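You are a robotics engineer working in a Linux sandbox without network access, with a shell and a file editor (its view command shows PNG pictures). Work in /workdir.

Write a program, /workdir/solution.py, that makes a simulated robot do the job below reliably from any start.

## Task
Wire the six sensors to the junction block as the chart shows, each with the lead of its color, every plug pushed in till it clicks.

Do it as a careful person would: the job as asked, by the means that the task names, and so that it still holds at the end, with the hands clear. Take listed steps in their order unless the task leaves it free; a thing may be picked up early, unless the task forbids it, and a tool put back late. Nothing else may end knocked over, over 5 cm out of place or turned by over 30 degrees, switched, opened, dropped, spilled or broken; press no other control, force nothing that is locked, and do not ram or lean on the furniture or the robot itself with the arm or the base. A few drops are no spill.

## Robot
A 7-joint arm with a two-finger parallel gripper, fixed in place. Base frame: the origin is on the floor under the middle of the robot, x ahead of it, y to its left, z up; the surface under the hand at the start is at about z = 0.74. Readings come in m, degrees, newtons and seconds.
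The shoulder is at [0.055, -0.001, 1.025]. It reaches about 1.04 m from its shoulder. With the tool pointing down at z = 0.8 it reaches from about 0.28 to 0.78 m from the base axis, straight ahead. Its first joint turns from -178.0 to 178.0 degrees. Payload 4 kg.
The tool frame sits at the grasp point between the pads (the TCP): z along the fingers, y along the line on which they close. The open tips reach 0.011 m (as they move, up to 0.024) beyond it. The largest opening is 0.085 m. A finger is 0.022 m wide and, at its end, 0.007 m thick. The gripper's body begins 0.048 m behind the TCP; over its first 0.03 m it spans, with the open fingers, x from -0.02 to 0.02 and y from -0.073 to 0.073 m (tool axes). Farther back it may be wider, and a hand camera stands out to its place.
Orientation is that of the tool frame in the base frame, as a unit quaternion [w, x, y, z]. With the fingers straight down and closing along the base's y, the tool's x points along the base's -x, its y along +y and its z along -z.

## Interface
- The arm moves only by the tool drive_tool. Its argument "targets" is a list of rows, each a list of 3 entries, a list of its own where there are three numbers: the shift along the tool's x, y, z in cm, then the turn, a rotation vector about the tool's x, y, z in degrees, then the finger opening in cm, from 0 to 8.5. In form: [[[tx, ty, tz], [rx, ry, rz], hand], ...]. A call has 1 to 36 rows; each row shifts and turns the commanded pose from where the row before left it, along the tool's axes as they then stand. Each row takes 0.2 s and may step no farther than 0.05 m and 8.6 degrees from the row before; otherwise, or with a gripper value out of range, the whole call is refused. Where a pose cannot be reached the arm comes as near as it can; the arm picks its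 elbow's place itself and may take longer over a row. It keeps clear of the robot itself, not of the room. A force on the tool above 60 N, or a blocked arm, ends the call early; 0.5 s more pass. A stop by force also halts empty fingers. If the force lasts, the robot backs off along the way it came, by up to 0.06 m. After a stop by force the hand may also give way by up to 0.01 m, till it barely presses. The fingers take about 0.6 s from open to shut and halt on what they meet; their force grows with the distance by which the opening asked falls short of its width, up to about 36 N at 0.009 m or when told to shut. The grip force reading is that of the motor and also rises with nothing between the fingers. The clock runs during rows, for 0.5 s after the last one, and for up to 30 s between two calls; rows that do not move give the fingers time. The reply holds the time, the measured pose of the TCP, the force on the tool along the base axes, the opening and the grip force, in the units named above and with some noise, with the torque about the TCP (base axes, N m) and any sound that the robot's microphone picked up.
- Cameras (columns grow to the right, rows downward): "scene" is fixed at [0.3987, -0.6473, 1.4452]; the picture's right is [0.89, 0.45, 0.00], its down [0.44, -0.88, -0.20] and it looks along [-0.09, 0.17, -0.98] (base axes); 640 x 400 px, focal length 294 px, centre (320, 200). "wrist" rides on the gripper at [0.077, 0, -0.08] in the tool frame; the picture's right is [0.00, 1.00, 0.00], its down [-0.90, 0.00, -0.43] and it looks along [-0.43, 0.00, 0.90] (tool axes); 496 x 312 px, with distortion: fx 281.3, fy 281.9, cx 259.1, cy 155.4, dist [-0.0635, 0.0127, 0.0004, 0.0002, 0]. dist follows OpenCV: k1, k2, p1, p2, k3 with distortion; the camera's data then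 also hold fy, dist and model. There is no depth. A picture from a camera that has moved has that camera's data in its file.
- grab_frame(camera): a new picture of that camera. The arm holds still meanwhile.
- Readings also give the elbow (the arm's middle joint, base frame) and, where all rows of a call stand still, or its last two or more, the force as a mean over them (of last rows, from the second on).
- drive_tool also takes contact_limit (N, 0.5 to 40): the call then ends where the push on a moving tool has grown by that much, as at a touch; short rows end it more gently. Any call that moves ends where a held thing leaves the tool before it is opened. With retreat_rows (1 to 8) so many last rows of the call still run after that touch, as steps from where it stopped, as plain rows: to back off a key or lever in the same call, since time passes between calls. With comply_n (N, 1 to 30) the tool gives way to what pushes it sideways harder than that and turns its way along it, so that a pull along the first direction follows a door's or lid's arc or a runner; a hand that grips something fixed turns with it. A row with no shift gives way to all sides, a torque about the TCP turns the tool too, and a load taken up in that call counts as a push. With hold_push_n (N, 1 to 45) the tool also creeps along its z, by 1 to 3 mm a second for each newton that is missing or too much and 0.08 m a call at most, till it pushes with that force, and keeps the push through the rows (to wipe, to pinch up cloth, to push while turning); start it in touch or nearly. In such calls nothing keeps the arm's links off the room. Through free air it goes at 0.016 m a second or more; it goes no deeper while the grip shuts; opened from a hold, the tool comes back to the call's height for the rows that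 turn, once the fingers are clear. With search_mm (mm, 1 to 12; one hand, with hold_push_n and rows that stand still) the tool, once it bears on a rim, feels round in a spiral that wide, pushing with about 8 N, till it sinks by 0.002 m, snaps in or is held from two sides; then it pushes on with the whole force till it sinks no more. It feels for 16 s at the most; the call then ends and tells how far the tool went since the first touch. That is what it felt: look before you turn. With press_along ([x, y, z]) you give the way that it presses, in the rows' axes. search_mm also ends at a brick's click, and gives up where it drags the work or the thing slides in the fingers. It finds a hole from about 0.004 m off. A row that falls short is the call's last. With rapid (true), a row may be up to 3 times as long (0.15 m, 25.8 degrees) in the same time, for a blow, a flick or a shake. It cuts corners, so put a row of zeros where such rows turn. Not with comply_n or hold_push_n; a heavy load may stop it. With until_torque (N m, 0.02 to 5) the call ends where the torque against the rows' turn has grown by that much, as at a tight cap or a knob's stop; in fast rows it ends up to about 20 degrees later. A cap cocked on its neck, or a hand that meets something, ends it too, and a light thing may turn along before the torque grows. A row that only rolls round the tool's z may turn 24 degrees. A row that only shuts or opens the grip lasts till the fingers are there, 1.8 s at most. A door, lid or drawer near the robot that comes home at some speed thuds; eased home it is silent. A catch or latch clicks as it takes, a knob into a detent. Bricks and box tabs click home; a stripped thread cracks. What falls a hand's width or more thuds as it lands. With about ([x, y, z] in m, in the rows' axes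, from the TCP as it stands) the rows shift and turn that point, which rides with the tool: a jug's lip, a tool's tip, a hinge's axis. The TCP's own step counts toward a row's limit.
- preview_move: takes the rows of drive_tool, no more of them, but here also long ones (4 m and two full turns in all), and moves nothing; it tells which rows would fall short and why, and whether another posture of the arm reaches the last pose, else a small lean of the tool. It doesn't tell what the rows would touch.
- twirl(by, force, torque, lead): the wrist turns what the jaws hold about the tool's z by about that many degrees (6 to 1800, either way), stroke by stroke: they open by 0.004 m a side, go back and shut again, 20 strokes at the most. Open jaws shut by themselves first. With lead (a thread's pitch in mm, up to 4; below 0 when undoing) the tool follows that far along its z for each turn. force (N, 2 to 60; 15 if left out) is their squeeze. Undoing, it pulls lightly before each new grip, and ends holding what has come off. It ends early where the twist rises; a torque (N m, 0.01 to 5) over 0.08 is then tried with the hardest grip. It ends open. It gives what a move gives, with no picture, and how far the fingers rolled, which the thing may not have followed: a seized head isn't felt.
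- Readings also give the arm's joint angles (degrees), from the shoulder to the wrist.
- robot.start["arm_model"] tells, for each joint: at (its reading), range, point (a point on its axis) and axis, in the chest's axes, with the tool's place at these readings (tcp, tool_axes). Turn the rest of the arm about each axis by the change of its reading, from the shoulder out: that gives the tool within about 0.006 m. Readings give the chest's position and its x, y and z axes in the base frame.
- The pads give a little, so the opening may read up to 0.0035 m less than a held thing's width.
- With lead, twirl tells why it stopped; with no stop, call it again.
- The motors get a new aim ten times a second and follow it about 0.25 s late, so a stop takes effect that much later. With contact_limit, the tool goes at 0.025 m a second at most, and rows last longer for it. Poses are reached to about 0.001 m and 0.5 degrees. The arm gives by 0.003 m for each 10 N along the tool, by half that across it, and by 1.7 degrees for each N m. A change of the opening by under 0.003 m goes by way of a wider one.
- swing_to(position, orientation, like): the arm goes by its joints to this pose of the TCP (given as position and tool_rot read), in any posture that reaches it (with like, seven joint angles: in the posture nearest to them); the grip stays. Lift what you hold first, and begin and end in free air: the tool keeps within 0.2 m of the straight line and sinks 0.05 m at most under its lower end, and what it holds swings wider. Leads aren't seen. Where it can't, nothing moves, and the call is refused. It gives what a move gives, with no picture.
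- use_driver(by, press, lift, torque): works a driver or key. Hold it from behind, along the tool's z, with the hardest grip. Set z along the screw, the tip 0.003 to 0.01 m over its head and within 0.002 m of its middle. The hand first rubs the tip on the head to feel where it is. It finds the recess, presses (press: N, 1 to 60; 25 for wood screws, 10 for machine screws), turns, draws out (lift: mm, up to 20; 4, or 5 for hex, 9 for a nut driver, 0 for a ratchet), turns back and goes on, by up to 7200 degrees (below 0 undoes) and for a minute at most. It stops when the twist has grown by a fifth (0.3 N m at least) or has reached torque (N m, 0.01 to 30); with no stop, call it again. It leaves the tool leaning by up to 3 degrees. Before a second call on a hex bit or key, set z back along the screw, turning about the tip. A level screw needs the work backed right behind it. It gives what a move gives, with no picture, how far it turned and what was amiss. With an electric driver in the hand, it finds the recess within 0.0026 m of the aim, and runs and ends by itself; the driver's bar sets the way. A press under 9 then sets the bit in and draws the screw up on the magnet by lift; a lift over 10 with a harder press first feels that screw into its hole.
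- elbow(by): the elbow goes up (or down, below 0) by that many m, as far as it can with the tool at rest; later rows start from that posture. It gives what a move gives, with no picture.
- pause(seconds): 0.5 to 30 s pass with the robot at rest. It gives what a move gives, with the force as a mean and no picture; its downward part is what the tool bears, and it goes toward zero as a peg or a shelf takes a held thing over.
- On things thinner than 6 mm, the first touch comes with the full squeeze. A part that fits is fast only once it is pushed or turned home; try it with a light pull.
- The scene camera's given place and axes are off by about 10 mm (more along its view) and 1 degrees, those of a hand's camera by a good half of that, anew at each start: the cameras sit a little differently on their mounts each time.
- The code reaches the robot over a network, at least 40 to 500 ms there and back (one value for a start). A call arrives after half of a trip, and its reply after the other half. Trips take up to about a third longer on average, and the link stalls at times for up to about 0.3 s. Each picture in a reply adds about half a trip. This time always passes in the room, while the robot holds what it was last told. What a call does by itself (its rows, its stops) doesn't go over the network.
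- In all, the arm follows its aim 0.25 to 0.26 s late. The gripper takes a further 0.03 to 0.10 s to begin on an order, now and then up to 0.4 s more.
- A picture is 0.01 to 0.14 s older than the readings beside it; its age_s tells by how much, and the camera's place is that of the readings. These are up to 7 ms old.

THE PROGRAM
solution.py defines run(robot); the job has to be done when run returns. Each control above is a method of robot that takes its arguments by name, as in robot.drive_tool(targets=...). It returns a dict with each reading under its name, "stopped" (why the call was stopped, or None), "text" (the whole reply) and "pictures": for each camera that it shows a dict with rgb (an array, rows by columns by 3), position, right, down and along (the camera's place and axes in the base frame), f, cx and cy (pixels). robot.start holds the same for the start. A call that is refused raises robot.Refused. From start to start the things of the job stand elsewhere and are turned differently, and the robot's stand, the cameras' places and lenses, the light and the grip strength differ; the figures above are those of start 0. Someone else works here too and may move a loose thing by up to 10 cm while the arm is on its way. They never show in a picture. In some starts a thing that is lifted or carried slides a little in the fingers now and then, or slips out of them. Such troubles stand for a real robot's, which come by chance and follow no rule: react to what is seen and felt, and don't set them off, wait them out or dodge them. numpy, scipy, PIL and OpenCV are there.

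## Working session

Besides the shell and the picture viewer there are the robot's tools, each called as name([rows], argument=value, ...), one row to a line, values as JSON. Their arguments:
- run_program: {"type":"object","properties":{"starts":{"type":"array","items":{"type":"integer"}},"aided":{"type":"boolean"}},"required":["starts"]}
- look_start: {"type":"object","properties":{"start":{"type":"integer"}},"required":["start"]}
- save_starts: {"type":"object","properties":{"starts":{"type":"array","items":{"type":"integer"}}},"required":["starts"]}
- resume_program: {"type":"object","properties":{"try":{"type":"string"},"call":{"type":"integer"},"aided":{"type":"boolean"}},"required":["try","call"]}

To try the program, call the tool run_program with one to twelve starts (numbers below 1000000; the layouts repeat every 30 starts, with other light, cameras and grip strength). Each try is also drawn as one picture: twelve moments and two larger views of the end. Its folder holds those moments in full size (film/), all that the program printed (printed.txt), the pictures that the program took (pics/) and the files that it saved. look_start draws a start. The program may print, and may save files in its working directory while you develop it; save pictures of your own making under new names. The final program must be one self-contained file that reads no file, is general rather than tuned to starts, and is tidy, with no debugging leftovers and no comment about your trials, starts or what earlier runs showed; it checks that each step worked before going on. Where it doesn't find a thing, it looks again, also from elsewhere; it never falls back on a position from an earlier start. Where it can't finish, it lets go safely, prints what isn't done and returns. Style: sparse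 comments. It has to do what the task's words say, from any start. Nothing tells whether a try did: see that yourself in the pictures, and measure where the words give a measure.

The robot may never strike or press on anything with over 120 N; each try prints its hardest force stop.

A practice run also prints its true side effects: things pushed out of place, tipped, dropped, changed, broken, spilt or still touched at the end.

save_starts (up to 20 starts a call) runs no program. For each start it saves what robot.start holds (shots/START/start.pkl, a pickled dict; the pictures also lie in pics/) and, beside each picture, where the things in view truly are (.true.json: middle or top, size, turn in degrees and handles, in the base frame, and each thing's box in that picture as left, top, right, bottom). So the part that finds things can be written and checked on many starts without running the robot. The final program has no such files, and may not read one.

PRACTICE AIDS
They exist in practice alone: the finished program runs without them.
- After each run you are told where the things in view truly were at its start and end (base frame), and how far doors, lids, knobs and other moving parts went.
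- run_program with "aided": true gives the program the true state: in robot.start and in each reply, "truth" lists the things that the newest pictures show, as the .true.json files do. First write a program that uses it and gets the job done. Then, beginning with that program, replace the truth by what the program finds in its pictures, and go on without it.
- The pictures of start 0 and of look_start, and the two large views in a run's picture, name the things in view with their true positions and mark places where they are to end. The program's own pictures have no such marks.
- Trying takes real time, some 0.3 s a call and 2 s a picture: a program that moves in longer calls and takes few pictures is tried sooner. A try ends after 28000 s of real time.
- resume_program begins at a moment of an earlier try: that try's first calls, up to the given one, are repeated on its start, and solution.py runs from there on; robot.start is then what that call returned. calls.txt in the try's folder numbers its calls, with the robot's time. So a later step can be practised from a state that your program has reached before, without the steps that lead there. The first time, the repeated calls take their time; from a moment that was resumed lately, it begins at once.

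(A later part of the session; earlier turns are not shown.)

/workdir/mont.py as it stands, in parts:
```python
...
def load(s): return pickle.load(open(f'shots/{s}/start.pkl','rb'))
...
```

run_program(starts=[0,1,4,8,11,15,19,21,22,25,26,28])

```text
start 0: the program ran to its end; ended at 14 s after 7 calls; force stops 0; side effects: none; picture: runs/005_start0/film.png
truly, at the start (base frame, m): yellow lead middle [0.111, -0.444, 0.743]; yellow plug middle [0.2, -0.544, 0.747], turned -148.0 degrees; yellow plug middle [0.162, -0.568, 0.747], turned -148.0 degrees; green lead middle [0.76, 0.114, 0.743]; green plug middle [0.882, 0.057, 0.747], turned -125.0 degrees; green plug middle [0.856, 0.02, 0.747], turned -125.0 degrees; orange lead middle [0.079, -0.726, 0.743]; orange plug middle [0.196, -0.791, 0.747], turned -128.0 degrees; orange plug middle [0.168, -0.826, 0.747], turned -128.0 degrees; blue lead middle [0.661, -0.066, 0.743]; blue plug middle [0.747, -0.162, 0.747], turned -138.0 degrees; blue plug middle [0.714, -0.192, 0.747], turned -138.0 degrees; red lead middle [0.714, 0.06, 0.743]; red plug middle [0.83, -0.008, 0.747], turned -130.0 degrees; red plug middle [0.801, -0.043, 0.747], turned -130.0 degrees; white lead middle [0.109, -0.542, 0.743]
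truly, at the end (base frame, m): yellow lead middle [0.111, -0.444, 0.743]; yellow plug middle [0.2, -0.544, 0.747], turned -148.0 degrees; yellow plug middle [0.162, -0.568, 0.747], turned -148.0 degrees; green lead middle [0.76, 0.114, 0.743]; green plug middle [0.882, 0.057, 0.747], turned -125.0 degrees; green plug middle [0.856, 0.02, 0.747], turned -125.0 degrees; orange lead middle [0.079, -0.726, 0.743]; orange plug middle [0.196, -0.791, 0.747], turned -128.0 degrees; orange plug middle [0.168, -0.826, 0.747], turned -128.0 degrees; blue lead middle [0.661, -0.066, 0.743]; blue plug middle [0.747, -0.162, 0.747], turned -138.0 degrees; blue plug middle [0.714, -0.192, 0.747], turned -138.0 degrees; red lead middle [0.714, 0.06, 0.743]; red plug middle [0.83, -0.008, 0.747], turned -130.0 degrees; red plug middle [0.801, -0.043, 0.747], turned -130.0 degrees; white lead middle [0.109, -0.542, 0.743]
True time_s: 7.7 | position: [0.4446, -0.3729, 1.2397] | tool_rot: [0.072, 0.918, -0.333, 0.203] | contact_force: [-0.4, -0.5, -0.7] | torque: [-0.03, -0.02, 0.02] | width: 0.0854 | gripper_force: 0.0 | joint angles: [-47.7, 14.4, -2.8, 59.4, -1.7, 81.5, 5.2] | elbow: [0.1271, -0.0789, 1.431] | chest position: [-0.0001, -0.0001, 1.0247] | chest axes: [[1.0, 0.0, 0.0], [0.0, 1.0, 0.0], [0.0, 0.0, 1.0]]
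True time_s: 10.8 | position: [0.5798, 0.0008, 1.2401] | tool_rot: [0.001, 0.976, 0.002, 0.217] | contact_force: [0.0, -0.1, 0.1] | torque: [-0.01, 0.0, 0.01] | width: 0.0854 | gripper_force: 0.0 | joint angles: [-1.1, 11.9, -1.6, 62.6, 0.6, 80.5, -0.1] | elbow: [0.148, -0.007, 1.438] | chest position: [-0.0001, -0.0001, 1.0247] | chest axes: [[1.0, 0.0, 0.0], [0.0, 1.0, 0.0], [0.0, 0.0, 1.0]]
True time_s: 13.7 | position: [0.4439, 0.3733, 1.24] | tool_rot: [-0.072, 0.918, 0.332, 0.202] | contact_force: [-0.4, 0.4, -0.6] | torque: [-0.02, -0.02, -0.01] | width: 0.0854 | gripper_force: 0.1 | joint angles: [45.6, 14.4, 0.1, 59.2, 2.5, 81.7, -5.5] | elbow: [0.1375, 0.0727, 1.4341] | chest position: [-0.0001, -0.0001, 1.0247] | chest axes: [[1.0, 0.0001, 0.0], [-0.0001, 1.0, 0.0], [0.0, 0.0, 1.0]]

start 1: the program ran to its end; ended at 15 s after 7 calls; force stops 0; side effects: none; picture: runs/005_start1/film.png
truly, at the start (base frame, m): yellow lead middle [0.12, -0.505, 0.744]; yellow plug middle [0.246, -0.553, 0.747], turned -138.0 degrees; yellow plug middle [0.213, -0.583, 0.747], turned -138.0 degrees; green lead middle [0.791, 0.005, 0.743]; green plug middle [0.904, -0.067, 0.747], turned -132.0 degrees; green plug middle [0.874, -0.1, 0.747], turned -132.0 degrees; orange lead middle [0.145, -0.711, 0.743]; orange plug middle [0.255, -0.787, 0.747], turned -134.0 degrees; orange plug middle [0.224, -0.819, 0.747], turned -134.0 degrees; blue lead middle [0.668, -0.117, 0.744]; blue plug middle [0.692, -0.251, 0.747], turned -177.0 degrees; blue plug middle [0.649, -0.247, 0.747], turned -177.0 degrees; red lead middle [0.72, -0.071, 0.744]; red plug middle [0.832, -0.126, 0.747], turned -133.0 degrees; red plug middle [0.823, -0.166, 0.747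], turned -128.0 degrees; white lead middle [-0.013, -0.514, 0.743]
truly, at the end (base frame, m): yellow lead middle [0.12, -0.505, 0.744]; yellow plug middle [0.246, -0.553, 0.747], turned -138.0 degrees; yellow plug middle [0.213, -0.583, 0.747], turned -138.0 degrees; green lead middle [0.791, 0.005, 0.743]; green plug middle [0.904, -0.067, 0.747], turned -132.0 degrees; green plug middle [0.874, -0.1, 0.747], turned -132.0 degrees; orange lead middle [0.145, -0.711, 0.743]; orange plug middle [0.255, -0.787, 0.747], turned -134.0 degrees; orange plug middle [0.224, -0.819, 0.747], turned -134.0 degrees; blue lead middle [0.668, -0.117, 0.744]; blue plug middle [0.692, -0.251, 0.747], turned -177.0 degrees; blue plug middle [0.649, -0.247, 0.747], turned -177.0 degrees; red lead middle [0.72, -0.071, 0.744]; red plug middle [0.832, -0.126, 0.747], turned -133.0 degrees; red plug middle [0.823, -0.166, 0.747], turned -128.0 degrees; white lead middle [-0.013, -0.514, 0.743]
True time_s: 7.8 | position: [0.444, -0.373, 1.2396] | tool_rot: [0.073, 0.918, -0.332, 0.203] | contact_force: [-0.2, 0.0, 0.0] | torque: [-0.02, -0.03, 0.0] | width: 0.0855 | gripper_force: 0.1 | joint angles: [-46.0, 14.3, -0.3, 59.4, -2.4, 81.5, 5.7] | elbow: [0.1262, -0.0809, 1.4351] | chest position: [-0.0001, -0.0001, 1.0247] | chest axes: [[1.0, 0.0, 0.0], [0.0, 1.0, 0.0], [0.0, 0.0, 1.0]]
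True time_s: 11.2 | position: [0.5797, 0.0005, 1.2396] | tool_rot: [0.002, 0.976, -0.001, 0.218] | contact_force: [0.0, -0.3, -0.4] | torque: [0.0, -0.01, 0.02] | width: 0.0855 | gripper_force: 0.1 | joint angles: [-1.1, 11.6, -1.6, 63.1, 0.7, 80.0, -0.5] | elbow: [0.1483, -0.0064, 1.4355] | chest position: [-0.0001, -0.0001, 1.0247] | chest axes: [[1.0, 0.0, 0.0], [0.0, 1.0, 0.0], [0.0, 0.0, 1.0]]
True time_s: 14.6 | position: [0.4441, 0.3729, 1.2398] | tool_rot: [-0.072, 0.918, 0.334, 0.203] | contact_force: [-0.4, 0.1, -0.1] | torque: [-0.01, -0.04, -0.02] | width: 0.0855 | gripper_force: 0.0 | joint angles: [44.8, 14.3, -0.9, 59.4, 2.9, 81.5, -5.5] | elbow: [0.1387, 0.0726, 1.43] | chest position: [-0.0001, -0.0001, 1.0247] | chest axes: [[1.0, 0.0001, 0.0], [-0.0001, 1.0, 0.0], [0.0, 0.0, 1.0]]

start 4: the program ran to its end; ended at 16 s after 7 calls; force stops 0; side effects: none; picture: runs/005_start4/film.png
truly, at the start (base frame, m): yellow lead middle [0.099, -0.56, 0.744]; yellow plug middle [0.221, -0.59, 0.747], turned -150.0 degrees; yellow plug middle [0.182, -0.612, 0.747], turned -150.0 degrees; green lead middle [0.743, -0.093, 0.745]; green plug middle [0.83, -0.194, 0.747], turned -151.0 degrees; green plug middle [0.79, -0.216, 0.747], turned -151.0 degrees; orange lead middle [0.094, -0.744, 0.743]; orange plug middle [0.192, -0.835, 0.747], turned -143.0 degrees; orange plug middle [0.156, -0.862, 0.747], turned -143.0 degrees; blue lead middle [0.609, -0.203, 0.743]; blue plug middle [0.664, -0.316, 0.747], turned -149.0 degrees; blue plug middle [0.625, -0.339, 0.747], turned -149.0 degrees; red lead middle [0.73, 0.011, 0.743]; red plug middle [0.78, -0.113, 0.747], turned -167.0 degrees; red plug middle [0.736, -0.123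, 0.747], turned -167.0 degrees; white lead middle [0.206, -0.637, 0.745]
truly, at the end (base frame, m): yellow lead middle [0.099, -0.56, 0.744]; yellow plug middle [0.221, -0.59, 0.747], turned -150.0 degrees; yellow plug middle [0.182, -0.612, 0.747], turned -150.0 degrees; green lead middle [0.743, -0.093, 0.745]; green plug middle [0.83, -0.194, 0.747], turned -151.0 degrees; green plug middle [0.79, -0.216, 0.747], turned -151.0 degrees; orange lead middle [0.094, -0.744, 0.743]; orange plug middle [0.192, -0.835, 0.747], turned -143.0 degrees; orange plug middle [0.156, -0.862, 0.747], turned -143.0 degrees; blue lead middle [0.609, -0.203, 0.743]; blue plug middle [0.664, -0.316, 0.747], turned -149.0 degrees; blue plug middle [0.625, -0.339, 0.747], turned -149.0 degrees; red lead middle [0.73, 0.011, 0.743]; red plug middle [0.78, -0.113, 0.747], turned -167.0 degrees; red plug middle [0.736, -0.123, 0.747], turned -167.0 degrees; white lead middle [0.206, -0.637, 0.745]
True time_s: 10.2 | position: [0.4444, -0.3726, 1.2402] | tool_rot: [0.074, 0.918, -0.333, 0.203] | contact_force: [-0.3, -0.3, -0.1] | torque: [0.0, -0.04, -0.01] | width: 0.085 | gripper_force: 0.2 | joint angles: [-44.0, 14.1, 2.4, 59.6, -3.2, 81.4, 6.0] | elbow: [0.1299, -0.0748, 1.4337] | chest position: [0.0, -0.0, 1.025] | chest axes: [[1.0, 0.0, 0.0], [0.0, 1.0, 0.0], [0.0, 0.0, 1.0]]
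True time_s: 13.2 | position: [0.58, 0.0006, 1.2402] | tool_rot: [0.0, 0.976, -0.001, 0.219] | contact_force: [-0.4, 0.2, 0.1] | torque: [0.01, -0.02, 0.0] | width: 0.085 | gripper_force: 0.0 | joint angles: [-0.2, 11.6, -0.2, 63.0, 0.0, 80.1, 0.0] | elbow: [0.1456, -0.0084, 1.4357] | chest position: [0.0, -0.0, 1.025] | chest axes: [[1.0, 0.0001, 0.0], [-0.0001, 1.0, 0.0], [0.0, 0.0, 1.0]]
True time_s: 16.2 | position: [0.4446, 0.3727, 1.2399] | tool_rot: [-0.076, 0.917, 0.333, 0.205] | contact_force: [0.4, -0.9, 0.1] | torque: [0.07, 0.04, 0.02] | width: 0.085 | gripper_force: 0.1 | joint angles: [43.4, 14.1, -2.5, 59.9, 2.9, 81.0, -5.6] | elbow: [0.1378, 0.0661, 1.4334] | chest position: [0.0, -0.0001, 1.025] | chest axes: [[1.0, 0.0001, 0.0], [-0.0001, 1.0, 0.0001], [0.0, -0.0001, 1.0]]

start 8: the program ran to its end; ended at 16 s after 7 calls; force stops 0; side effects: none; picture: runs/005_start8/film.png
truly, at the start (base frame, m): yellow lead middle [0.699, -0.288, 0.743]; yellow plug middle [0.817, -0.224, 0.747], turned -71.0 degrees; yellow plug middle [0.832, -0.267, 0.747], turned -71.0 degrees; green lead middle [0.526, 0.563, 0.743]; green plug middle [0.653, 0.606, 0.747], turned -81.0 degrees; green plug middle [0.661, 0.561, 0.747], turned -81.0 degrees; orange lead middle [0.716, -0.381, 0.743]; orange plug middle [0.851, -0.386, 0.747], turned -124.0 degrees; orange plug middle [0.826, -0.423, 0.747], turned -124.0 degrees; blue lead middle [0.533, 0.367, 0.743]; blue plug middle [0.654, 0.425, 0.747], turned -74.0 degrees; blue plug middle [0.667, 0.382, 0.747], turned -74.0 degrees; red lead middle [0.663, 0.468, 0.743]; red plug middle [0.775, 0.539, 0.747], turned -62.0 degrees; red plug middle [0.796, 0.5, 0.747], turned -62.0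 degrees; white lead middle [0.534, -0.345, 0.743]
truly, at the end (base frame, m): yellow lead middle [0.699, -0.288, 0.743]; yellow plug middle [0.817, -0.224, 0.747], turned -71.0 degrees; yellow plug middle [0.832, -0.267, 0.747], turned -71.0 degrees; green lead middle [0.526, 0.563, 0.743]; green plug middle [0.653, 0.606, 0.747], turned -81.0 degrees; green plug middle [0.661, 0.561, 0.747], turned -81.0 degrees; orange lead middle [0.716, -0.381, 0.743]; orange plug middle [0.851, -0.386, 0.747], turned -124.0 degrees; orange plug middle [0.826, -0.423, 0.747], turned -124.0 degrees; blue lead middle [0.533, 0.367, 0.743]; blue plug middle [0.654, 0.425, 0.747], turned -74.0 degrees; blue plug middle [0.667, 0.382, 0.747], turned -74.0 degrees; red lead middle [0.663, 0.468, 0.743]; red plug middle [0.775, 0.539, 0.747], turned -62.0 degrees; red plug middle [0.796, 0.5, 0.747], turned -62.0 degrees; white lead middle [0.534, -0.345, 0.743]
True time_s: 9.9 | position: [0.4442, -0.3728, 1.2399] | tool_rot: [0.077, 0.918, -0.332, 0.204] | contact_force: [-0.3, -0.1, 0.4] | torque: [-0.01, 0.02, 0.0] | width: 0.085 | gripper_force: 0.1 | joint angles: [-46.0, 14.0, -0.7, 60.0, -2.0, 80.9, 5.5] | elbow: [0.1284, -0.0767, 1.4355] | chest position: [-0.0001, 0.0, 1.0249] | chest axes: [[1.0, 0.0, 0.0], [0.0, 1.0, 0.0], [0.0, 0.0, 1.0]]
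True time_s: 12.9 | position: [0.5797, 0.0001, 1.2403] | tool_rot: [0.002, 0.976, 0.0, 0.216] | contact_force: [-0.1, 0.4, 0.2] | torque: [0.0, 0.03, 0.03] | width: 0.085 | gripper_force: 0.0 | joint angles: [-1.8, 11.9, -2.5, 62.6, 0.9, 80.6, -0.4] | elbow: [0.1454, -0.0079, 1.4395] | chest position: [-0.0001, 0.0, 1.0249] | chest axes: [[1.0, 0.0, 0.0], [0.0, 1.0, 0.0], [0.0, 0.0, 1.0]]
True time_s: 15.7 | position: [0.4441, 0.3732, 1.2405] | tool_rot: [-0.074, 0.917, 0.334, 0.203] | contact_force: [-0.1, -0.3, -0.6] | torque: [0.01, 0.02, -0.02] | width: 0.085 | gripper_force: 0.2 | joint angles: [45.2, 14.3, -0.1, 59.4, 2.3, 81.5, -5.2] | elbow: [0.1379, 0.0709, 1.4307] | chest position: [-0.0001, 0.0, 1.0249] | chest axes: [[1.0, 0.0001, 0.0], [-0.0001, 1.0, 0.0], [0.0, 0.0, 1.0]]

start 11: the program ran to its end; ended at 18 s after 7 calls; force stops 0; side effects: none; picture: runs/005_start11/film.png
truly, at the start (base frame, m): yellow lead middle [0.112, -0.577, 0.744]; yellow plug middle [0.24, -0.568, 0.747], turned -134.0 degrees; yellow plug middle [0.208, -0.6, 0.747], turned -134.0 degrees; green lead middle [0.793, -0.104, 0.743]; green plug middle [0.842, -0.229, 0.747], turned -168.0 degrees; green plug middle [0.798, -0.238, 0.747], turned -167.0 degrees; orange lead middle [0.068, -0.774, 0.743]; orange plug middle [0.191, -0.827, 0.747], turned -123.0 degrees; orange plug middle [0.167, -0.865, 0.747], turned -123.0 degrees; blue lead middle [0.593, -0.111, 0.743]; blue plug middle [0.712, -0.174, 0.747], turned -128.0 degrees; blue plug middle [0.684, -0.21, 0.747], turned -128.0 degrees; red lead middle [0.701, 0.005, 0.743]; red plug middle [0.781, -0.103, 0.748], turned -153.0 degrees; red plug middle [0.74, -0.123, 0.747], turned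 -153.0 degrees; white lead middle [0.149, -0.718, 0.743]
truly, at the end (base frame, m): yellow lead middle [0.112, -0.577, 0.744]; yellow plug middle [0.24, -0.568, 0.747], turned -134.0 degrees; yellow plug middle [0.208, -0.6, 0.747], turned -134.0 degrees; green lead middle [0.793, -0.104, 0.743]; green plug middle [0.842, -0.229, 0.747], turned -168.0 degrees; green plug middle [0.798, -0.238, 0.747], turned -167.0 degrees; orange lead middle [0.068, -0.774, 0.743]; orange plug middle [0.191, -0.827, 0.747], turned -123.0 degrees; orange plug middle [0.167, -0.865, 0.747], turned -123.0 degrees; blue lead middle [0.593, -0.111, 0.743]; blue plug middle [0.712, -0.174, 0.747], turned -128.0 degrees; blue plug middle [0.684, -0.21, 0.747], turned -128.0 degrees; red lead middle [0.701, 0.005, 0.743]; red plug middle [0.781, -0.103, 0.748], turned -153.0 degrees; red plug middle [0.74, -0.123, 0.747], turned -153.0 degrees; white lead middle [0.149, -0.718, 0.743]
True time_s: 10.7 | position: [0.4446, -0.3726, 1.2401] | tool_rot: [0.073, 0.916, -0.336, 0.207] | contact_force: [0.6, 0.5, -0.2] | torque: [0.02, -0.02, -0.03] | width: 0.0853 | gripper_force: 0.0 | joint angles: [-44.7, 13.9, 1.5, 60.1, -3.1, 80.9, 5.7] | elbow: [0.127, -0.0747, 1.4341] | chest position: [0.0002, -0.0001, 1.0249] | chest axes: [[1.0, 0.0, 0.0], [0.0, 1.0, 0.0], [0.0, 0.0, 1.0]]
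True time_s: 14.0 | position: [0.5802, 0.0007, 1.2397] | tool_rot: [0.003, 0.976, 0.0, 0.216] | contact_force: [0.7, 0.4, -0.1] | torque: [0.03, 0.02, -0.01] | width: 0.0853 | gripper_force: 0.1 | joint angles: [-0.6, 11.9, -1.0, 62.6, 0.7, 80.5, -0.3] | elbow: [0.147, -0.0083, 1.4373] | chest position: [0.0002, -0.0001, 1.0249] | chest axes: [[1.0, 0.0001, 0.0], [-0.0001, 1.0, 0.0], [0.0, 0.0, 1.0]]
True time_s: 17.5 | position: [0.444, 0.373, 1.2396] | tool_rot: [-0.072, 0.917, 0.335, 0.202] | contact_force: [-0.4, -0.2, 0.8] | torque: [-0.01, 0.03, -0.03] | width: 0.0853 | gripper_force: 0.1 | joint angles: [44.7, 14.4, -1.1, 59.3, 2.8, 81.6, -5.4] | elbow: [0.1351, 0.066, 1.4324] | chest position: [0.0002, -0.0001, 1.0249] | chest axes: [[1.0, 0.0, 0.0], [0.0, 1.0, 0.0], [0.0, 0.0, 1.0]]

start 15: the program ran to its end; ended at 16 s after 7 calls; force stops 0; side effects: none; picture: runs/005_start15/film.png
truly, at the start (base frame, m): yellow lead middle [0.568, -0.422, 0.745]; yellow plug middle [0.659, -0.32, 0.747], turned -60.0 degrees; yellow plug middle [0.681, -0.36, 0.747], turned -60.0 degrees; green lead middle [0.481, 0.494, 0.742]; green plug middle [0.61, 0.459, 0.747], turned -115.0 degrees; green plug middle [0.592, 0.418, 0.747], turned -115.0 degrees; orange lead middle [0.517, -0.697, 0.741]; orange plug middle [0.619, -0.611, 0.747], turned -59.0 degrees; orange plug middle [0.642, -0.65, 0.747], turned -59.0 degrees; blue lead middle [0.582, 0.264, 0.743]; blue plug middle [0.716, 0.264, 0.747], turned -100.0 degrees; blue plug middle [0.709, 0.219, 0.747], turned -100.0 degrees; red lead middle [0.619, 0.34, 0.743]; red plug middle [0.751, 0.368, 0.747], turned -88.0 degrees; red plug middle [0.752, 0.323, 0.747], turned -88.0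 degrees; white lead middle [0.531, -0.493, 0.743]
truly, at the end (base frame, m): yellow lead middle [0.568, -0.422, 0.745]; yellow plug middle [0.659, -0.32, 0.747], turned -60.0 degrees; yellow plug middle [0.681, -0.36, 0.747], turned -60.0 degrees; green lead middle [0.481, 0.494, 0.742]; green plug middle [0.61, 0.459, 0.747], turned -115.0 degrees; green plug middle [0.592, 0.418, 0.747], turned -115.0 degrees; orange lead middle [0.517, -0.697, 0.741]; orange plug middle [0.619, -0.611, 0.747], turned -59.0 degrees; orange plug middle [0.642, -0.65, 0.747], turned -59.0 degrees; blue lead middle [0.582, 0.264, 0.743]; blue plug middle [0.716, 0.264, 0.747], turned -100.0 degrees; blue plug middle [0.709, 0.219, 0.747], turned -100.0 degrees; red lead middle [0.619, 0.34, 0.743]; red plug middle [0.751, 0.368, 0.747], turned -88.0 degrees; red plug middle [0.752, 0.323, 0.747], turned -88.0 degrees; white lead middle [0.531, -0.493, 0.743]
True time_s: 9.7 | position: [0.4439, -0.3728, 1.2398] | tool_rot: [0.072, 0.918, -0.333, 0.202] | contact_force: [0.0, 0.0, -0.5] | torque: [-0.01, 0.02, -0.02] | width: 0.0853 | gripper_force: 0.1 | joint angles: [-45.2, 14.3, 0.8, 59.4, -2.9, 81.6, 5.9] | elbow: [0.1276, -0.08, 1.4312] | chest position: [-0.0, -0.0001, 1.0248] | chest axes: [[1.0, 0.0, 0.0], [0.0, 1.0, 0.0], [0.0, 0.0, 1.0]]
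True time_s: 12.6 | position: [0.5797, 0.0004, 1.2404] | tool_rot: [0.001, 0.976, -0.001, 0.216] | contact_force: [0.7, 0.4, -0.7] | torque: [0.02, 0.0, 0.02] | width: 0.0853 | gripper_force: 0.1 | joint angles: [-0.8, 11.8, -1.1, 62.7, 0.5, 80.5, -0.3] | elbow: [0.1445, -0.0088, 1.4349] | chest position: [-0.0, -0.0001, 1.0248] | chest axes: [[1.0, 0.0001, 0.0], [-0.0001, 1.0, 0.0], [0.0, 0.0, 1.0]]
True time_s: 15.7 | position: [0.4442, 0.3729, 1.2395] | tool_rot: [-0.073, 0.917, 0.334, 0.204] | contact_force: [-0.8, -0.4, -0.4] | torque: [-0.02, -0.01, 0.02] | width: 0.0853 | gripper_force: 0.0 | joint angles: [44.9, 14.2, -0.7, 59.6, 2.7, 81.3, -5.4] | elbow: [0.1361, 0.0682, 1.4317] | chest position: [-0.0, -0.0001, 1.0248] | chest axes: [[1.0, 0.0, 0.0], [0.0, 1.0, 0.0], [0.0, 0.0, 1.0]]

start 19: the program ran to its end; ended at 14 s after 7 calls; force stops 0; side effects: none; picture: runs/005_start19/film.png
truly, at the start (base frame, m): yellow lead middle [0.627, 0.127, 0.743]; yellow plug middle [0.726, 0.219, 0.747], turned -80.0 degrees; yellow plug middle [0.734, 0.175, 0.747], turned -80.0 degrees; green lead middle [0.164, 0.711, 0.743]; green plug middle [0.237, 0.821, 0.747], turned -39.0 degrees; green plug middle [0.272, 0.793, 0.747], turned -39.0 degrees; orange lead middle [0.717, -0.151, 0.743]; orange plug middle [0.783, -0.034, 0.747], turned -39.0 degrees; orange plug middle [0.818, -0.063, 0.747], turned -39.0 degrees; blue lead middle [0.284, 0.625, 0.743]; blue plug middle [0.326, 0.74, 0.747], turned -24.0 degrees; blue plug middle [0.367, 0.721, 0.747], turned -24.0 degrees; red lead middle [0.074, 0.517, 0.743]; red plug middle [0.135, 0.636, 0.747], turned -36.0 degrees; red plug middle [0.171, 0.61, 0.747], turned -36.0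 degrees; white lead middle [0.759, 0.161, 0.743]
truly, at the end (base frame, m): yellow lead middle [0.627, 0.127, 0.743]; yellow plug middle [0.726, 0.219, 0.747], turned -80.0 degrees; yellow plug middle [0.734, 0.175, 0.747], turned -80.0 degrees; green lead middle [0.164, 0.711, 0.743]; green plug middle [0.237, 0.821, 0.747], turned -39.0 degrees; green plug middle [0.272, 0.793, 0.747], turned -39.0 degrees; orange lead middle [0.717, -0.151, 0.743]; orange plug middle [0.783, -0.034, 0.747], turned -39.0 degrees; orange plug middle [0.818, -0.063, 0.747], turned -39.0 degrees; blue lead middle [0.284, 0.625, 0.743]; blue plug middle [0.326, 0.74, 0.747], turned -24.0 degrees; blue plug middle [0.367, 0.721, 0.747], turned -24.0 degrees; red lead middle [0.074, 0.517, 0.743]; red plug middle [0.135, 0.636, 0.747], turned -36.0 degrees; red plug middle [0.171, 0.61, 0.747], turned -36.0 degrees; white lead middle [0.759, 0.161, 0.743]
True time_s: 7.8 | position: [0.4442, -0.3733, 1.2402] | tool_rot: [0.074, 0.918, -0.333, 0.202] | contact_force: [-0.5, -0.5, 0.3] | torque: [-0.03, -0.02, 0.0] | width: 0.0852 | gripper_force: 0.1 | joint angles: [-44.8, 14.4, 1.4, 59.2, -3.0, 81.8, 6.1] | elbow: [0.1308, -0.0789, 1.4326] | chest position: [-0.0, -0.0, 1.0249] | chest axes: [[1.0, 0.0, 0.0], [0.0, 1.0, 0.0], [0.0, 0.0, 1.0]]
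True time_s: 10.7 | position: [0.5797, 0.0005, 1.2403] | tool_rot: [0.0, 0.976, -0.002, 0.218] | contact_force: [0.3, 0.0, -0.5] | torque: [-0.03, -0.02, 0.01] | width: 0.0852 | gripper_force: 0.0 | joint angles: [-1.9, 11.7, -2.5, 62.9, 0.7, 80.2, -0.5] | elbow: [0.145, -0.0078, 1.4369] | chest position: [-0.0, -0.0, 1.0249] | chest axes: [[1.0, 0.0001, 0.0], [-0.0001, 1.0, 0.0], [0.0, 0.0, 1.0]]
True time_s: 13.5 | position: [0.4441, 0.373, 1.2397] | tool_rot: [-0.072, 0.917, 0.333, 0.205] | contact_force: [0.9, 0.3, 0.8] | torque: [0.01, 0.0, 0.02] | width: 0.0852 | gripper_force: 0.1 | joint angles: [44.1, 14.2, -2.2, 59.6, 3.5, 81.2, -6.0] | elbow: [0.1375, 0.07, 1.4327] | chest position: [-0.0, -0.0, 1.0249] | chest axes: [[1.0, 0.0001, 0.0], [-0.0001, 1.0, 0.0], [0.0, 0.0, 1.0]]

start 21: the program ran to its end; ended at 16 s after 7 calls; force stops 0; side effects: none; picture: runs/005_start21/film.png
truly, at the start (base frame, m): yellow lead middle [0.121, -0.564, 0.744]; yellow plug middle [0.209, -0.669, 0.747], turned -161.0 degrees; yellow plug middle [0.166, -0.684, 0.747], turned -161.0 degrees; green lead middle [0.723, 0.056, 0.744]; green plug middle [0.836, -0.022, 0.747], turned -134.0 degrees; green plug middle [0.802, -0.045, 0.748], turned -127.0 degrees; orange lead middle [-0.127, -0.676, 0.743]; orange plug middle [0.002, -0.713, 0.747], turned -116.0 degrees; orange plug middle [-0.018, -0.753, 0.747], turned -116.0 degrees; blue lead middle [0.622, -0.219, 0.743]; blue plug middle [0.69, -0.326, 0.747], turned -144.0 degrees; blue plug middle [0.653, -0.352, 0.747], turned -144.0 degrees; red lead middle [0.719, -0.081, 0.743]; red plug middle [0.759, -0.206, 0.747], turned -172.0 degrees; red plug middle [0.715, -0.217, 0.747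], turned -171.0 degrees; white lead middle [0.124, -0.667, 0.743]
truly, at the end (base frame, m): yellow lead middle [0.121, -0.564, 0.744]; yellow plug middle [0.209, -0.669, 0.747], turned -161.0 degrees; yellow plug middle [0.166, -0.684, 0.747], turned -161.0 degrees; green lead middle [0.723, 0.056, 0.744]; green plug middle [0.836, -0.022, 0.747], turned -134.0 degrees; green plug middle [0.802, -0.045, 0.748], turned -127.0 degrees; orange lead middle [-0.127, -0.676, 0.743]; orange plug middle [0.002, -0.713, 0.747], turned -116.0 degrees; orange plug middle [-0.018, -0.753, 0.747], turned -116.0 degrees; blue lead middle [0.622, -0.219, 0.743]; blue plug middle [0.69, -0.326, 0.747], turned -144.0 degrees; blue plug middle [0.653, -0.352, 0.747], turned -144.0 degrees; red lead middle [0.719, -0.081, 0.743]; red plug middle [0.759, -0.206, 0.747], turned -172.0 degrees; red plug middle [0.715, -0.217, 0.747], turned -171.0 degrees; white lead middle [0.124, -0.667, 0.743]
True time_s: 8.1 | position: [0.4444, -0.3728, 1.2395] | tool_rot: [0.073, 0.918, -0.334, 0.202] | contact_force: [-0.4, -0.1, -0.5] | torque: [-0.01, 0.02, -0.02] | width: 0.0853 | gripper_force: 0.0 | joint angles: [-45.7, 14.4, 0.0, 59.4, -2.4, 81.6, 5.5] | elbow: [0.131, -0.0772, 1.4304] | chest position: [0.0002, -0.0, 1.0249] | chest axes: [[1.0, 0.0, 0.0], [0.0, 1.0, 0.0], [0.0, 0.0, 1.0]]
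True time_s: 11.6 | position: [0.5795, 0.0004, 1.2399] | tool_rot: [0.002, 0.976, -0.001, 0.217] | contact_force: [0.1, 0.1, -0.1] | torque: [-0.03, 0.0, 0.04] | width: 0.0853 | gripper_force: 0.1 | joint angles: [-0.4, 11.7, -0.7, 63.0, 0.6, 80.3, -0.3] | elbow: [0.1437, -0.0061, 1.436] | chest position: [0.0002, -0.0, 1.0249] | chest axes: [[1.0, 0.0001, 0.0], [-0.0001, 1.0, 0.0], [0.0, 0.0, 1.0]]
True time_s: 15.3 | position: [0.4441, 0.3732, 1.2398] | tool_rot: [-0.072, 0.918, 0.332, 0.203] | contact_force: [0.0, 0.1, 0.4] | torque: [0.02, -0.07, 0.02] | width: 0.0853 | gripper_force: 0.0 | joint angles: [43.5, 14.4, -3.1, 59.3, 3.7, 81.5, -6.2] | elbow: [0.1386, 0.0696, 1.4313] | chest position: [0.0002, -0.0, 1.0249] | chest axes: [[1.0, 0.0, 0.0], [0.0, 1.0, 0.0], [0.0, 0.0, 1.0]]

start 22: the program ran to its end; ended at 15 s after 7 calls; force stops 0; side effects: none; picture: runs/005_start22/film.png
truly, at the start (base frame, m): yellow lead middle [0.19, -0.505, 0.776]; yellow plug middle [0.188, -0.615, 0.747], turned -171.0 degrees; yellow plug middle [0.144, -0.621, 0.748], turned -169.0 degrees; green lead middle [0.829, 0.012, 0.742]; green plug middle [0.885, -0.11, 0.747], turned -165.0 degrees; green plug middle [0.841, -0.122, 0.747], turned -165.0 degrees; orange lead middle [0.127, -0.727, 0.743]; orange plug middle [0.228, -0.813, 0.747], turned -169.0 degrees; orange plug middle [0.184, -0.822, 0.747], turned -169.0 degrees; blue lead middle [0.664, -0.143, 0.743]; blue plug middle [0.776, -0.217, 0.747], turned -133.0 degrees; blue plug middle [0.745, -0.25, 0.747], turned -133.0 degrees; red lead middle [0.621, -0.022, 0.743]; red plug middle [0.733, -0.096, 0.747], turned -133.0 degrees; red plug middle [0.703, -0.129, 0.747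], turned -133.0 degrees; white lead middle [0.098, -0.649, 0.743]
truly, at the end (base frame, m): green lead middle [0.829, 0.012, 0.742]; green plug middle [0.841, -0.122, 0.747], turned -165.0 degrees; orange lead middle [0.127, -0.727, 0.743]; blue lead middle [0.664, -0.143, 0.743]; blue plug middle [0.776, -0.217, 0.747], turned -133.0 degrees; red lead middle [0.621, -0.022, 0.743]; red plug middle [0.733, -0.096, 0.747], turned -133.0 degrees; red plug middle [0.703, -0.129, 0.747], turned -133.0 degrees; white lead middle [0.098, -0.649, 0.743]
True time_s: 7.6 | position: [0.4442, -0.3726, 1.2401] | tool_rot: [0.076, 0.917, -0.336, 0.203] | contact_force: [1.6, -0.4, -0.3] | torque: [0.03, -0.01, 0.01] | width: 0.085 | gripper_force: 0.1 | joint angles: [-46.3, 14.2, -1.3, 59.6, -1.6, 81.3, 4.8] | elbow: [0.1298, -0.0794, 1.4355] | chest position: [-0.0001, -0.0, 1.0247] | chest axes: [[1.0, 0.0, 0.0], [0.0, 1.0, 0.0], [0.0, 0.0, 1.0]]
True time_s: 11.0 | position: [0.5799, 0.0007, 1.24] | tool_rot: [-0.001, 0.977, -0.002, 0.214] | contact_force: [-0.6, -0.1, 0.1] | torque: [0.03, -0.01, 0.0] | width: 0.085 | gripper_force: 0.1 | joint angles: [-1.5, 12.1, -1.9, 62.2, 0.6, 81.0, -0.4] | elbow: [0.1482, -0.0084, 1.4354] | chest position: [-0.0001, -0.0, 1.0247] | chest axes: [[1.0, 0.0001, 0.0], [-0.0001, 1.0, 0.0], [0.0, 0.0, 1.0]]
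True time_s: 14.5 | position: [0.4444, 0.3732, 1.2398] | tool_rot: [-0.075, 0.918, 0.333, 0.203] | contact_force: [-0.2, 0.5, 0.6] | torque: [-0.01, -0.01, -0.02] | width: 0.085 | gripper_force: 0.0 | joint angles: [44.2, 14.2, -1.5, 59.6, 2.7, 81.2, -5.5] | elbow: [0.1369, 0.0694, 1.4305] | chest position: [-0.0001, -0.0, 1.0247] | chest axes: [[1.0, 0.0001, 0.0], [-0.0001, 1.0, 0.0], [0.0, 0.0, 1.0]]

start 25: the program ran to its end; ended at 18 s after 7 calls; force stops 0; side effects: none; picture: runs/005_start25/film.png
truly, at the start (base frame, m): yellow lead middle [0.583, 0.105, 0.744]; yellow plug middle [0.688, 0.19, 0.747], turned -66.0 degrees; yellow plug middle [0.707, 0.149, 0.747], turned -66.0 degrees; green lead middle [0.044, 0.75, 0.743]; green plug middle [0.141, 0.843, 0.747], turned -56.0 degrees; green plug middle [0.167, 0.806, 0.747], turned -56.0 degrees; orange lead middle [0.699, -0.138, 0.743]; orange plug middle [0.752, -0.016, 0.747], turned -33.0 degrees; orange plug middle [0.79, -0.04, 0.747], turned -33.0 degrees; blue lead middle [0.257, 0.611, 0.744]; blue plug middle [0.376, 0.668, 0.747], turned -69.0 degrees; blue plug middle [0.392, 0.626, 0.747], turned -69.0 degrees; red lead middle [0.225, 0.675, 0.743]; red plug middle [0.312, 0.777, 0.747], turned -50.0 degrees; red plug middle [0.341, 0.742, 0.747], turned -50.0 degrees; white lead middle [0.817, 0.129, 0.743]
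truly, at the end (base frame, m): yellow lead middle [0.583, 0.105, 0.744]; yellow plug middle [0.688, 0.19, 0.747], turned -66.0 degrees; yellow plug middle [0.707, 0.149, 0.747], turned -66.0 degrees; green lead middle [0.044, 0.75, 0.743]; green plug middle [0.141, 0.843, 0.747], turned -56.0 degrees; green plug middle [0.167, 0.806, 0.747], turned -56.0 degrees; orange lead middle [0.699, -0.138, 0.743]; orange plug middle [0.752, -0.016, 0.747], turned -33.0 degrees; orange plug middle [0.79, -0.04, 0.747], turned -33.0 degrees; blue lead middle [0.257, 0.611, 0.744]; blue plug middle [0.376, 0.668, 0.747], turned -69.0 degrees; blue plug middle [0.392, 0.626, 0.747], turned -69.0 degrees; red lead middle [0.225, 0.675, 0.743]; red plug middle [0.312, 0.777, 0.747], turned -50.0 degrees; red plug middle [0.341, 0.742, 0.747], turned -50.0 degrees; white lead middle [0.817, 0.129, 0.743]
True time_s: 10.8 | position: [0.444, -0.373, 1.2401] | tool_rot: [0.075, 0.918, -0.332, 0.203] | contact_force: [0.1, -0.2, 0.3] | torque: [0.02, 0.02, 0.05] | width: 0.0854 | gripper_force: 0.1 | joint angles: [-43.5, 14.1, 3.2, 59.6, -3.5, 81.4, 6.4] | elbow: [0.1304, -0.0765, 1.4332] | chest position: [0.0001, 0.0, 1.0248] | chest axes: [[1.0, 0.0, 0.0], [0.0, 1.0, 0.0], [0.0, 0.0, 1.0]]
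True time_s: 14.3 | position: [0.5795, 0.0003, 1.2405] | tool_rot: [0.0, 0.976, -0.001, 0.219] | contact_force: [-0.6, -0.1, 0.0] | torque: [-0.01, 0.01, -0.02] | width: 0.0854 | gripper_force: 0.0 | joint angles: [-0.8, 11.5, -0.9, 63.2, 0.2, 80.0, -0.1] | elbow: [0.143, -0.0057, 1.4361] | chest position: [0.0001, 0.0, 1.0248] | chest axes: [[1.0, 0.0, 0.0], [0.0, 1.0, 0.0], [0.0, 0.0, 1.0]]
True time_s: 17.9 | position: [0.4442, 0.3736, 1.2399] | tool_rot: [-0.073, 0.919, 0.332, 0.201] | contact_force: [0.3, -0.4, 0.5] | torque: [0.03, 0.01, -0.03] | width: 0.0854 | gripper_force: 0.1 | joint angles: [44.8, 14.5, -0.9, 59.0, 2.7, 81.8, -5.7] | elbow: [0.1403, 0.0695, 1.4337] | chest position: [0.0001, 0.0, 1.0248] | chest axes: [[1.0, 0.0, 0.0], [0.0, 1.0, 0.0], [0.0, 0.0, 1.0]]

start 26: the program ran to its end; ended at 15 s after 7 calls; force stops 0; side effects: none; picture: runs/005_start26/film.png
truly, at the start (base frame, m): yellow lead middle [0.26, -0.54, 0.758]; yellow plug middle [0.275, -0.658, 0.747], turned -165.0 degrees; yellow plug middle [0.231, -0.67, 0.747], turned -165.0 degrees; green lead middle [0.829, -0.026, 0.743]; green plug middle [0.89, -0.145, 0.747], turned -163.0 degrees; green plug middle [0.847, -0.159, 0.747], turned -163.0 degrees; orange lead middle [-0.086, -0.702, 0.743]; orange plug middle [0.03, -0.77, 0.747], turned -130.0 degrees; orange plug middle [0.001, -0.804, 0.747], turned -130.0 degrees; blue lead middle [0.603, -0.041, 0.743]; blue plug middle [0.647, -0.168, 0.747], turned -171.0 degrees; blue plug middle [0.602, -0.175, 0.747], turned -171.0 degrees; red lead middle [0.701, 0.015, 0.743]; red plug middle [0.786, -0.089, 0.747], turned -150.0 degrees; red plug middle [0.747, -0.111, 0.747], turned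 -150.0 degrees; white lead middle [0.022, -0.59, 0.743]
truly, at the end (base frame, m): yellow lead middle [0.26, -0.54, 0.758]; yellow plug middle [0.275, -0.658, 0.747], turned -165.0 degrees; yellow plug middle [0.231, -0.67, 0.747], turned -165.0 degrees; green lead middle [0.829, -0.026, 0.743]; green plug middle [0.89, -0.145, 0.747], turned -163.0 degrees; green plug middle [0.847, -0.159, 0.747], turned -163.0 degrees; orange lead middle [-0.086, -0.702, 0.743]; orange plug middle [0.03, -0.77, 0.747], turned -130.0 degrees; orange plug middle [0.001, -0.804, 0.747], turned -130.0 degrees; blue lead middle [0.603, -0.041, 0.743]; blue plug middle [0.647, -0.168, 0.747], turned -171.0 degrees; blue plug middle [0.602, -0.175, 0.747], turned -171.0 degrees; red lead middle [0.701, 0.015, 0.743]; red plug middle [0.786, -0.089, 0.747], turned -150.0 degrees; red plug middle [0.747, -0.111, 0.747], turned -150.0 degrees; white lead middle [0.022, -0.59, 0.743]
True time_s: 9.2 | position: [0.4444, -0.3728, 1.24] | tool_rot: [0.073, 0.918, -0.333, 0.203] | contact_force: [0.3, -0.1, -0.2] | torque: [0.02, -0.04, -0.03] | width: 0.0852 | gripper_force: 0.0 | joint angles: [-44.3, 14.2, 2.3, 59.6, -3.4, 81.4, 6.3] | elbow: [0.1303, -0.0764, 1.4344] | chest position: [-0.0001, -0.0, 1.0247] | chest axes: [[1.0, 0.0, 0.0], [0.0, 1.0, 0.0], [0.0, 0.0, 1.0]]
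True time_s: 12.2 | position: [0.5804, -0.0001, 1.2401] | tool_rot: [0.0, 0.976, -0.001, 0.216] | contact_force: [0.2, -0.2, 0.4] | torque: [0.01, -0.03, -0.02] | width: 0.0852 | gripper_force: 0.1 | joint angles: [-2.4, 12.1, -3.1, 62.3, 0.9, 80.7, -0.5] | elbow: [0.1474, -0.0104, 1.4353] | chest position: [-0.0001, -0.0, 1.0247] | chest axes: [[1.0, 0.0, 0.0], [0.0, 1.0, 0.0], [0.0, 0.0, 1.0]]
True time_s: 15.0 | position: [0.4442, 0.3731, 1.2401] | tool_rot: [-0.072, 0.917, 0.334, 0.203] | contact_force: [0.1, 0.1, 1.0] | torque: [0.02, 0.02, 0.01] | width: 0.0852 | gripper_force: 0.1 | joint angles: [44.1, 14.4, -1.9, 59.3, 3.1, 81.6, -5.6] | elbow: [0.136, 0.0697, 1.4306] | chest position: [-0.0001, -0.0, 1.0247] | chest axes: [[1.0, 0.0001, 0.0], [-0.0001, 1.0, 0.0], [0.0, 0.0, 1.0]]

start 28: the program ran to its end; ended at 16 s after 7 calls; force stops 0; side effects: none; picture: runs/005_start28/film.png
truly, at the start (base frame, m): yellow lead middle [0.154, -0.506, 0.743]; yellow plug middle [0.236, -0.616, 0.747], turned -162.0 degrees; yellow plug middle [0.193, -0.629, 0.747], turned -162.0 degrees; green lead middle [0.839, 0.032, 0.743]; green plug middle [0.931, -0.066, 0.747], turned -146.0 degrees; green plug middle [0.893, -0.091, 0.747], turned -146.0 degrees; orange lead middle [0.032, -0.604, 0.745]; orange plug middle [0.079, -0.73, 0.747], turned -170.0 degrees; orange plug middle [0.034, -0.738, 0.747], turned -171.0 degrees; blue lead middle [0.642, -0.012, 0.743]; blue plug middle [0.702, -0.132, 0.747], turned -163.0 degrees; blue plug middle [0.659, -0.145, 0.747], turned -163.0 degrees; red lead middle [0.78, -0.046, 0.743]; red plug middle [0.849, -0.161, 0.747], turned -159.0 degrees; red plug middle [0.807, -0.178, 0.747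], turned -159.0 degrees; white lead middle [0.031, -0.577, 0.745]
truly, at the end (base frame, m): yellow lead middle [0.154, -0.506, 0.743]; yellow plug middle [0.236, -0.616, 0.747], turned -162.0 degrees; yellow plug middle [0.193, -0.629, 0.747], turned -162.0 degrees; green lead middle [0.839, 0.032, 0.743]; green plug middle [0.931, -0.066, 0.747], turned -146.0 degrees; green plug middle [0.893, -0.091, 0.747], turned -146.0 degrees; orange lead middle [0.032, -0.604, 0.745]; orange plug middle [0.079, -0.73, 0.747], turned -170.0 degrees; orange plug middle [0.034, -0.738, 0.747], turned -171.0 degrees; blue lead middle [0.642, -0.012, 0.743]; blue plug middle [0.702, -0.132, 0.747], turned -163.0 degrees; blue plug middle [0.659, -0.145, 0.747], turned -163.0 degrees; red lead middle [0.78, -0.046, 0.743]; red plug middle [0.849, -0.161, 0.747], turned -159.0 degrees; red plug middle [0.807, -0.178, 0.747], turned -159.0 degrees; white lead middle [0.031, -0.577, 0.745]
True time_s: 9.4 | position: [0.4442, -0.3735, 1.2396] | tool_rot: [0.074, 0.918, -0.333, 0.202] | contact_force: [0.0, 0.4, 0.3] | torque: [0.03, -0.01, 0.0] | width: 0.0855 | gripper_force: 0.0 | joint angles: [-45.7, 14.3, 0.0, 59.4, -2.3, 81.5, 5.6] | elbow: [0.1297, -0.0752, 1.4284] | chest position: [-0.0, 0.0001, 1.025] | chest axes: [[1.0, 0.0, 0.0], [0.0, 1.0, 0.0], [0.0, 0.0, 1.0]]
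True time_s: 12.7 | position: [0.58, 0.0001, 1.2397] | tool_rot: [-0.001, 0.976, -0.001, 0.216] | contact_force: [0.3, -0.2, -0.3] | torque: [0.05, -0.05, 0.0] | width: 0.0855 | gripper_force: 0.1 | joint angles: [-1.3, 11.9, -1.4, 62.7, 0.3, 80.5, -0.2] | elbow: [0.1471, -0.0059, 1.438] | chest position: [-0.0, 0.0001, 1.025] | chest axes: [[1.0, 0.0001, 0.0], [-0.0001, 1.0, 0.0], [0.0, 0.0, 1.0]]
True time_s: 15.9 | position: [0.444, 0.3729, 1.2395] | tool_rot: [-0.074, 0.918, 0.332, 0.206] | contact_force: [-0.4, 0.1, 0.3] | torque: [-0.03, 0.01, -0.01] | width: 0.0855 | gripper_force: 0.0 | joint angles: [45.3, 14.0, -0.3, 60.1, 2.6, 80.8, -5.6] | elbow: [0.1332, 0.0679, 1.4316] | chest position: [-0.0, 0.0001, 1.025] | chest axes: [[1.0, 0.0001, 0.0], [-0.0001, 1.0, 0.0], [0.0, 0.0, 1.0]]
```

```bash
cd /workdir; python3 - <<'E'
import pickle,numpy as np,cv2
rows=[]
for s in (0,11,19,22):
    L=pickle.load(open(f'runs/005_start{s}/log.pkl','rb'))
    rows.append(np.hstack([r['pictures']['wrist']['rgb'] for _,r in L]))
cv2.imwrite('tmp/a.png',np.vstack(rows)[...,::-1])
E
```

```text
(no output)
```

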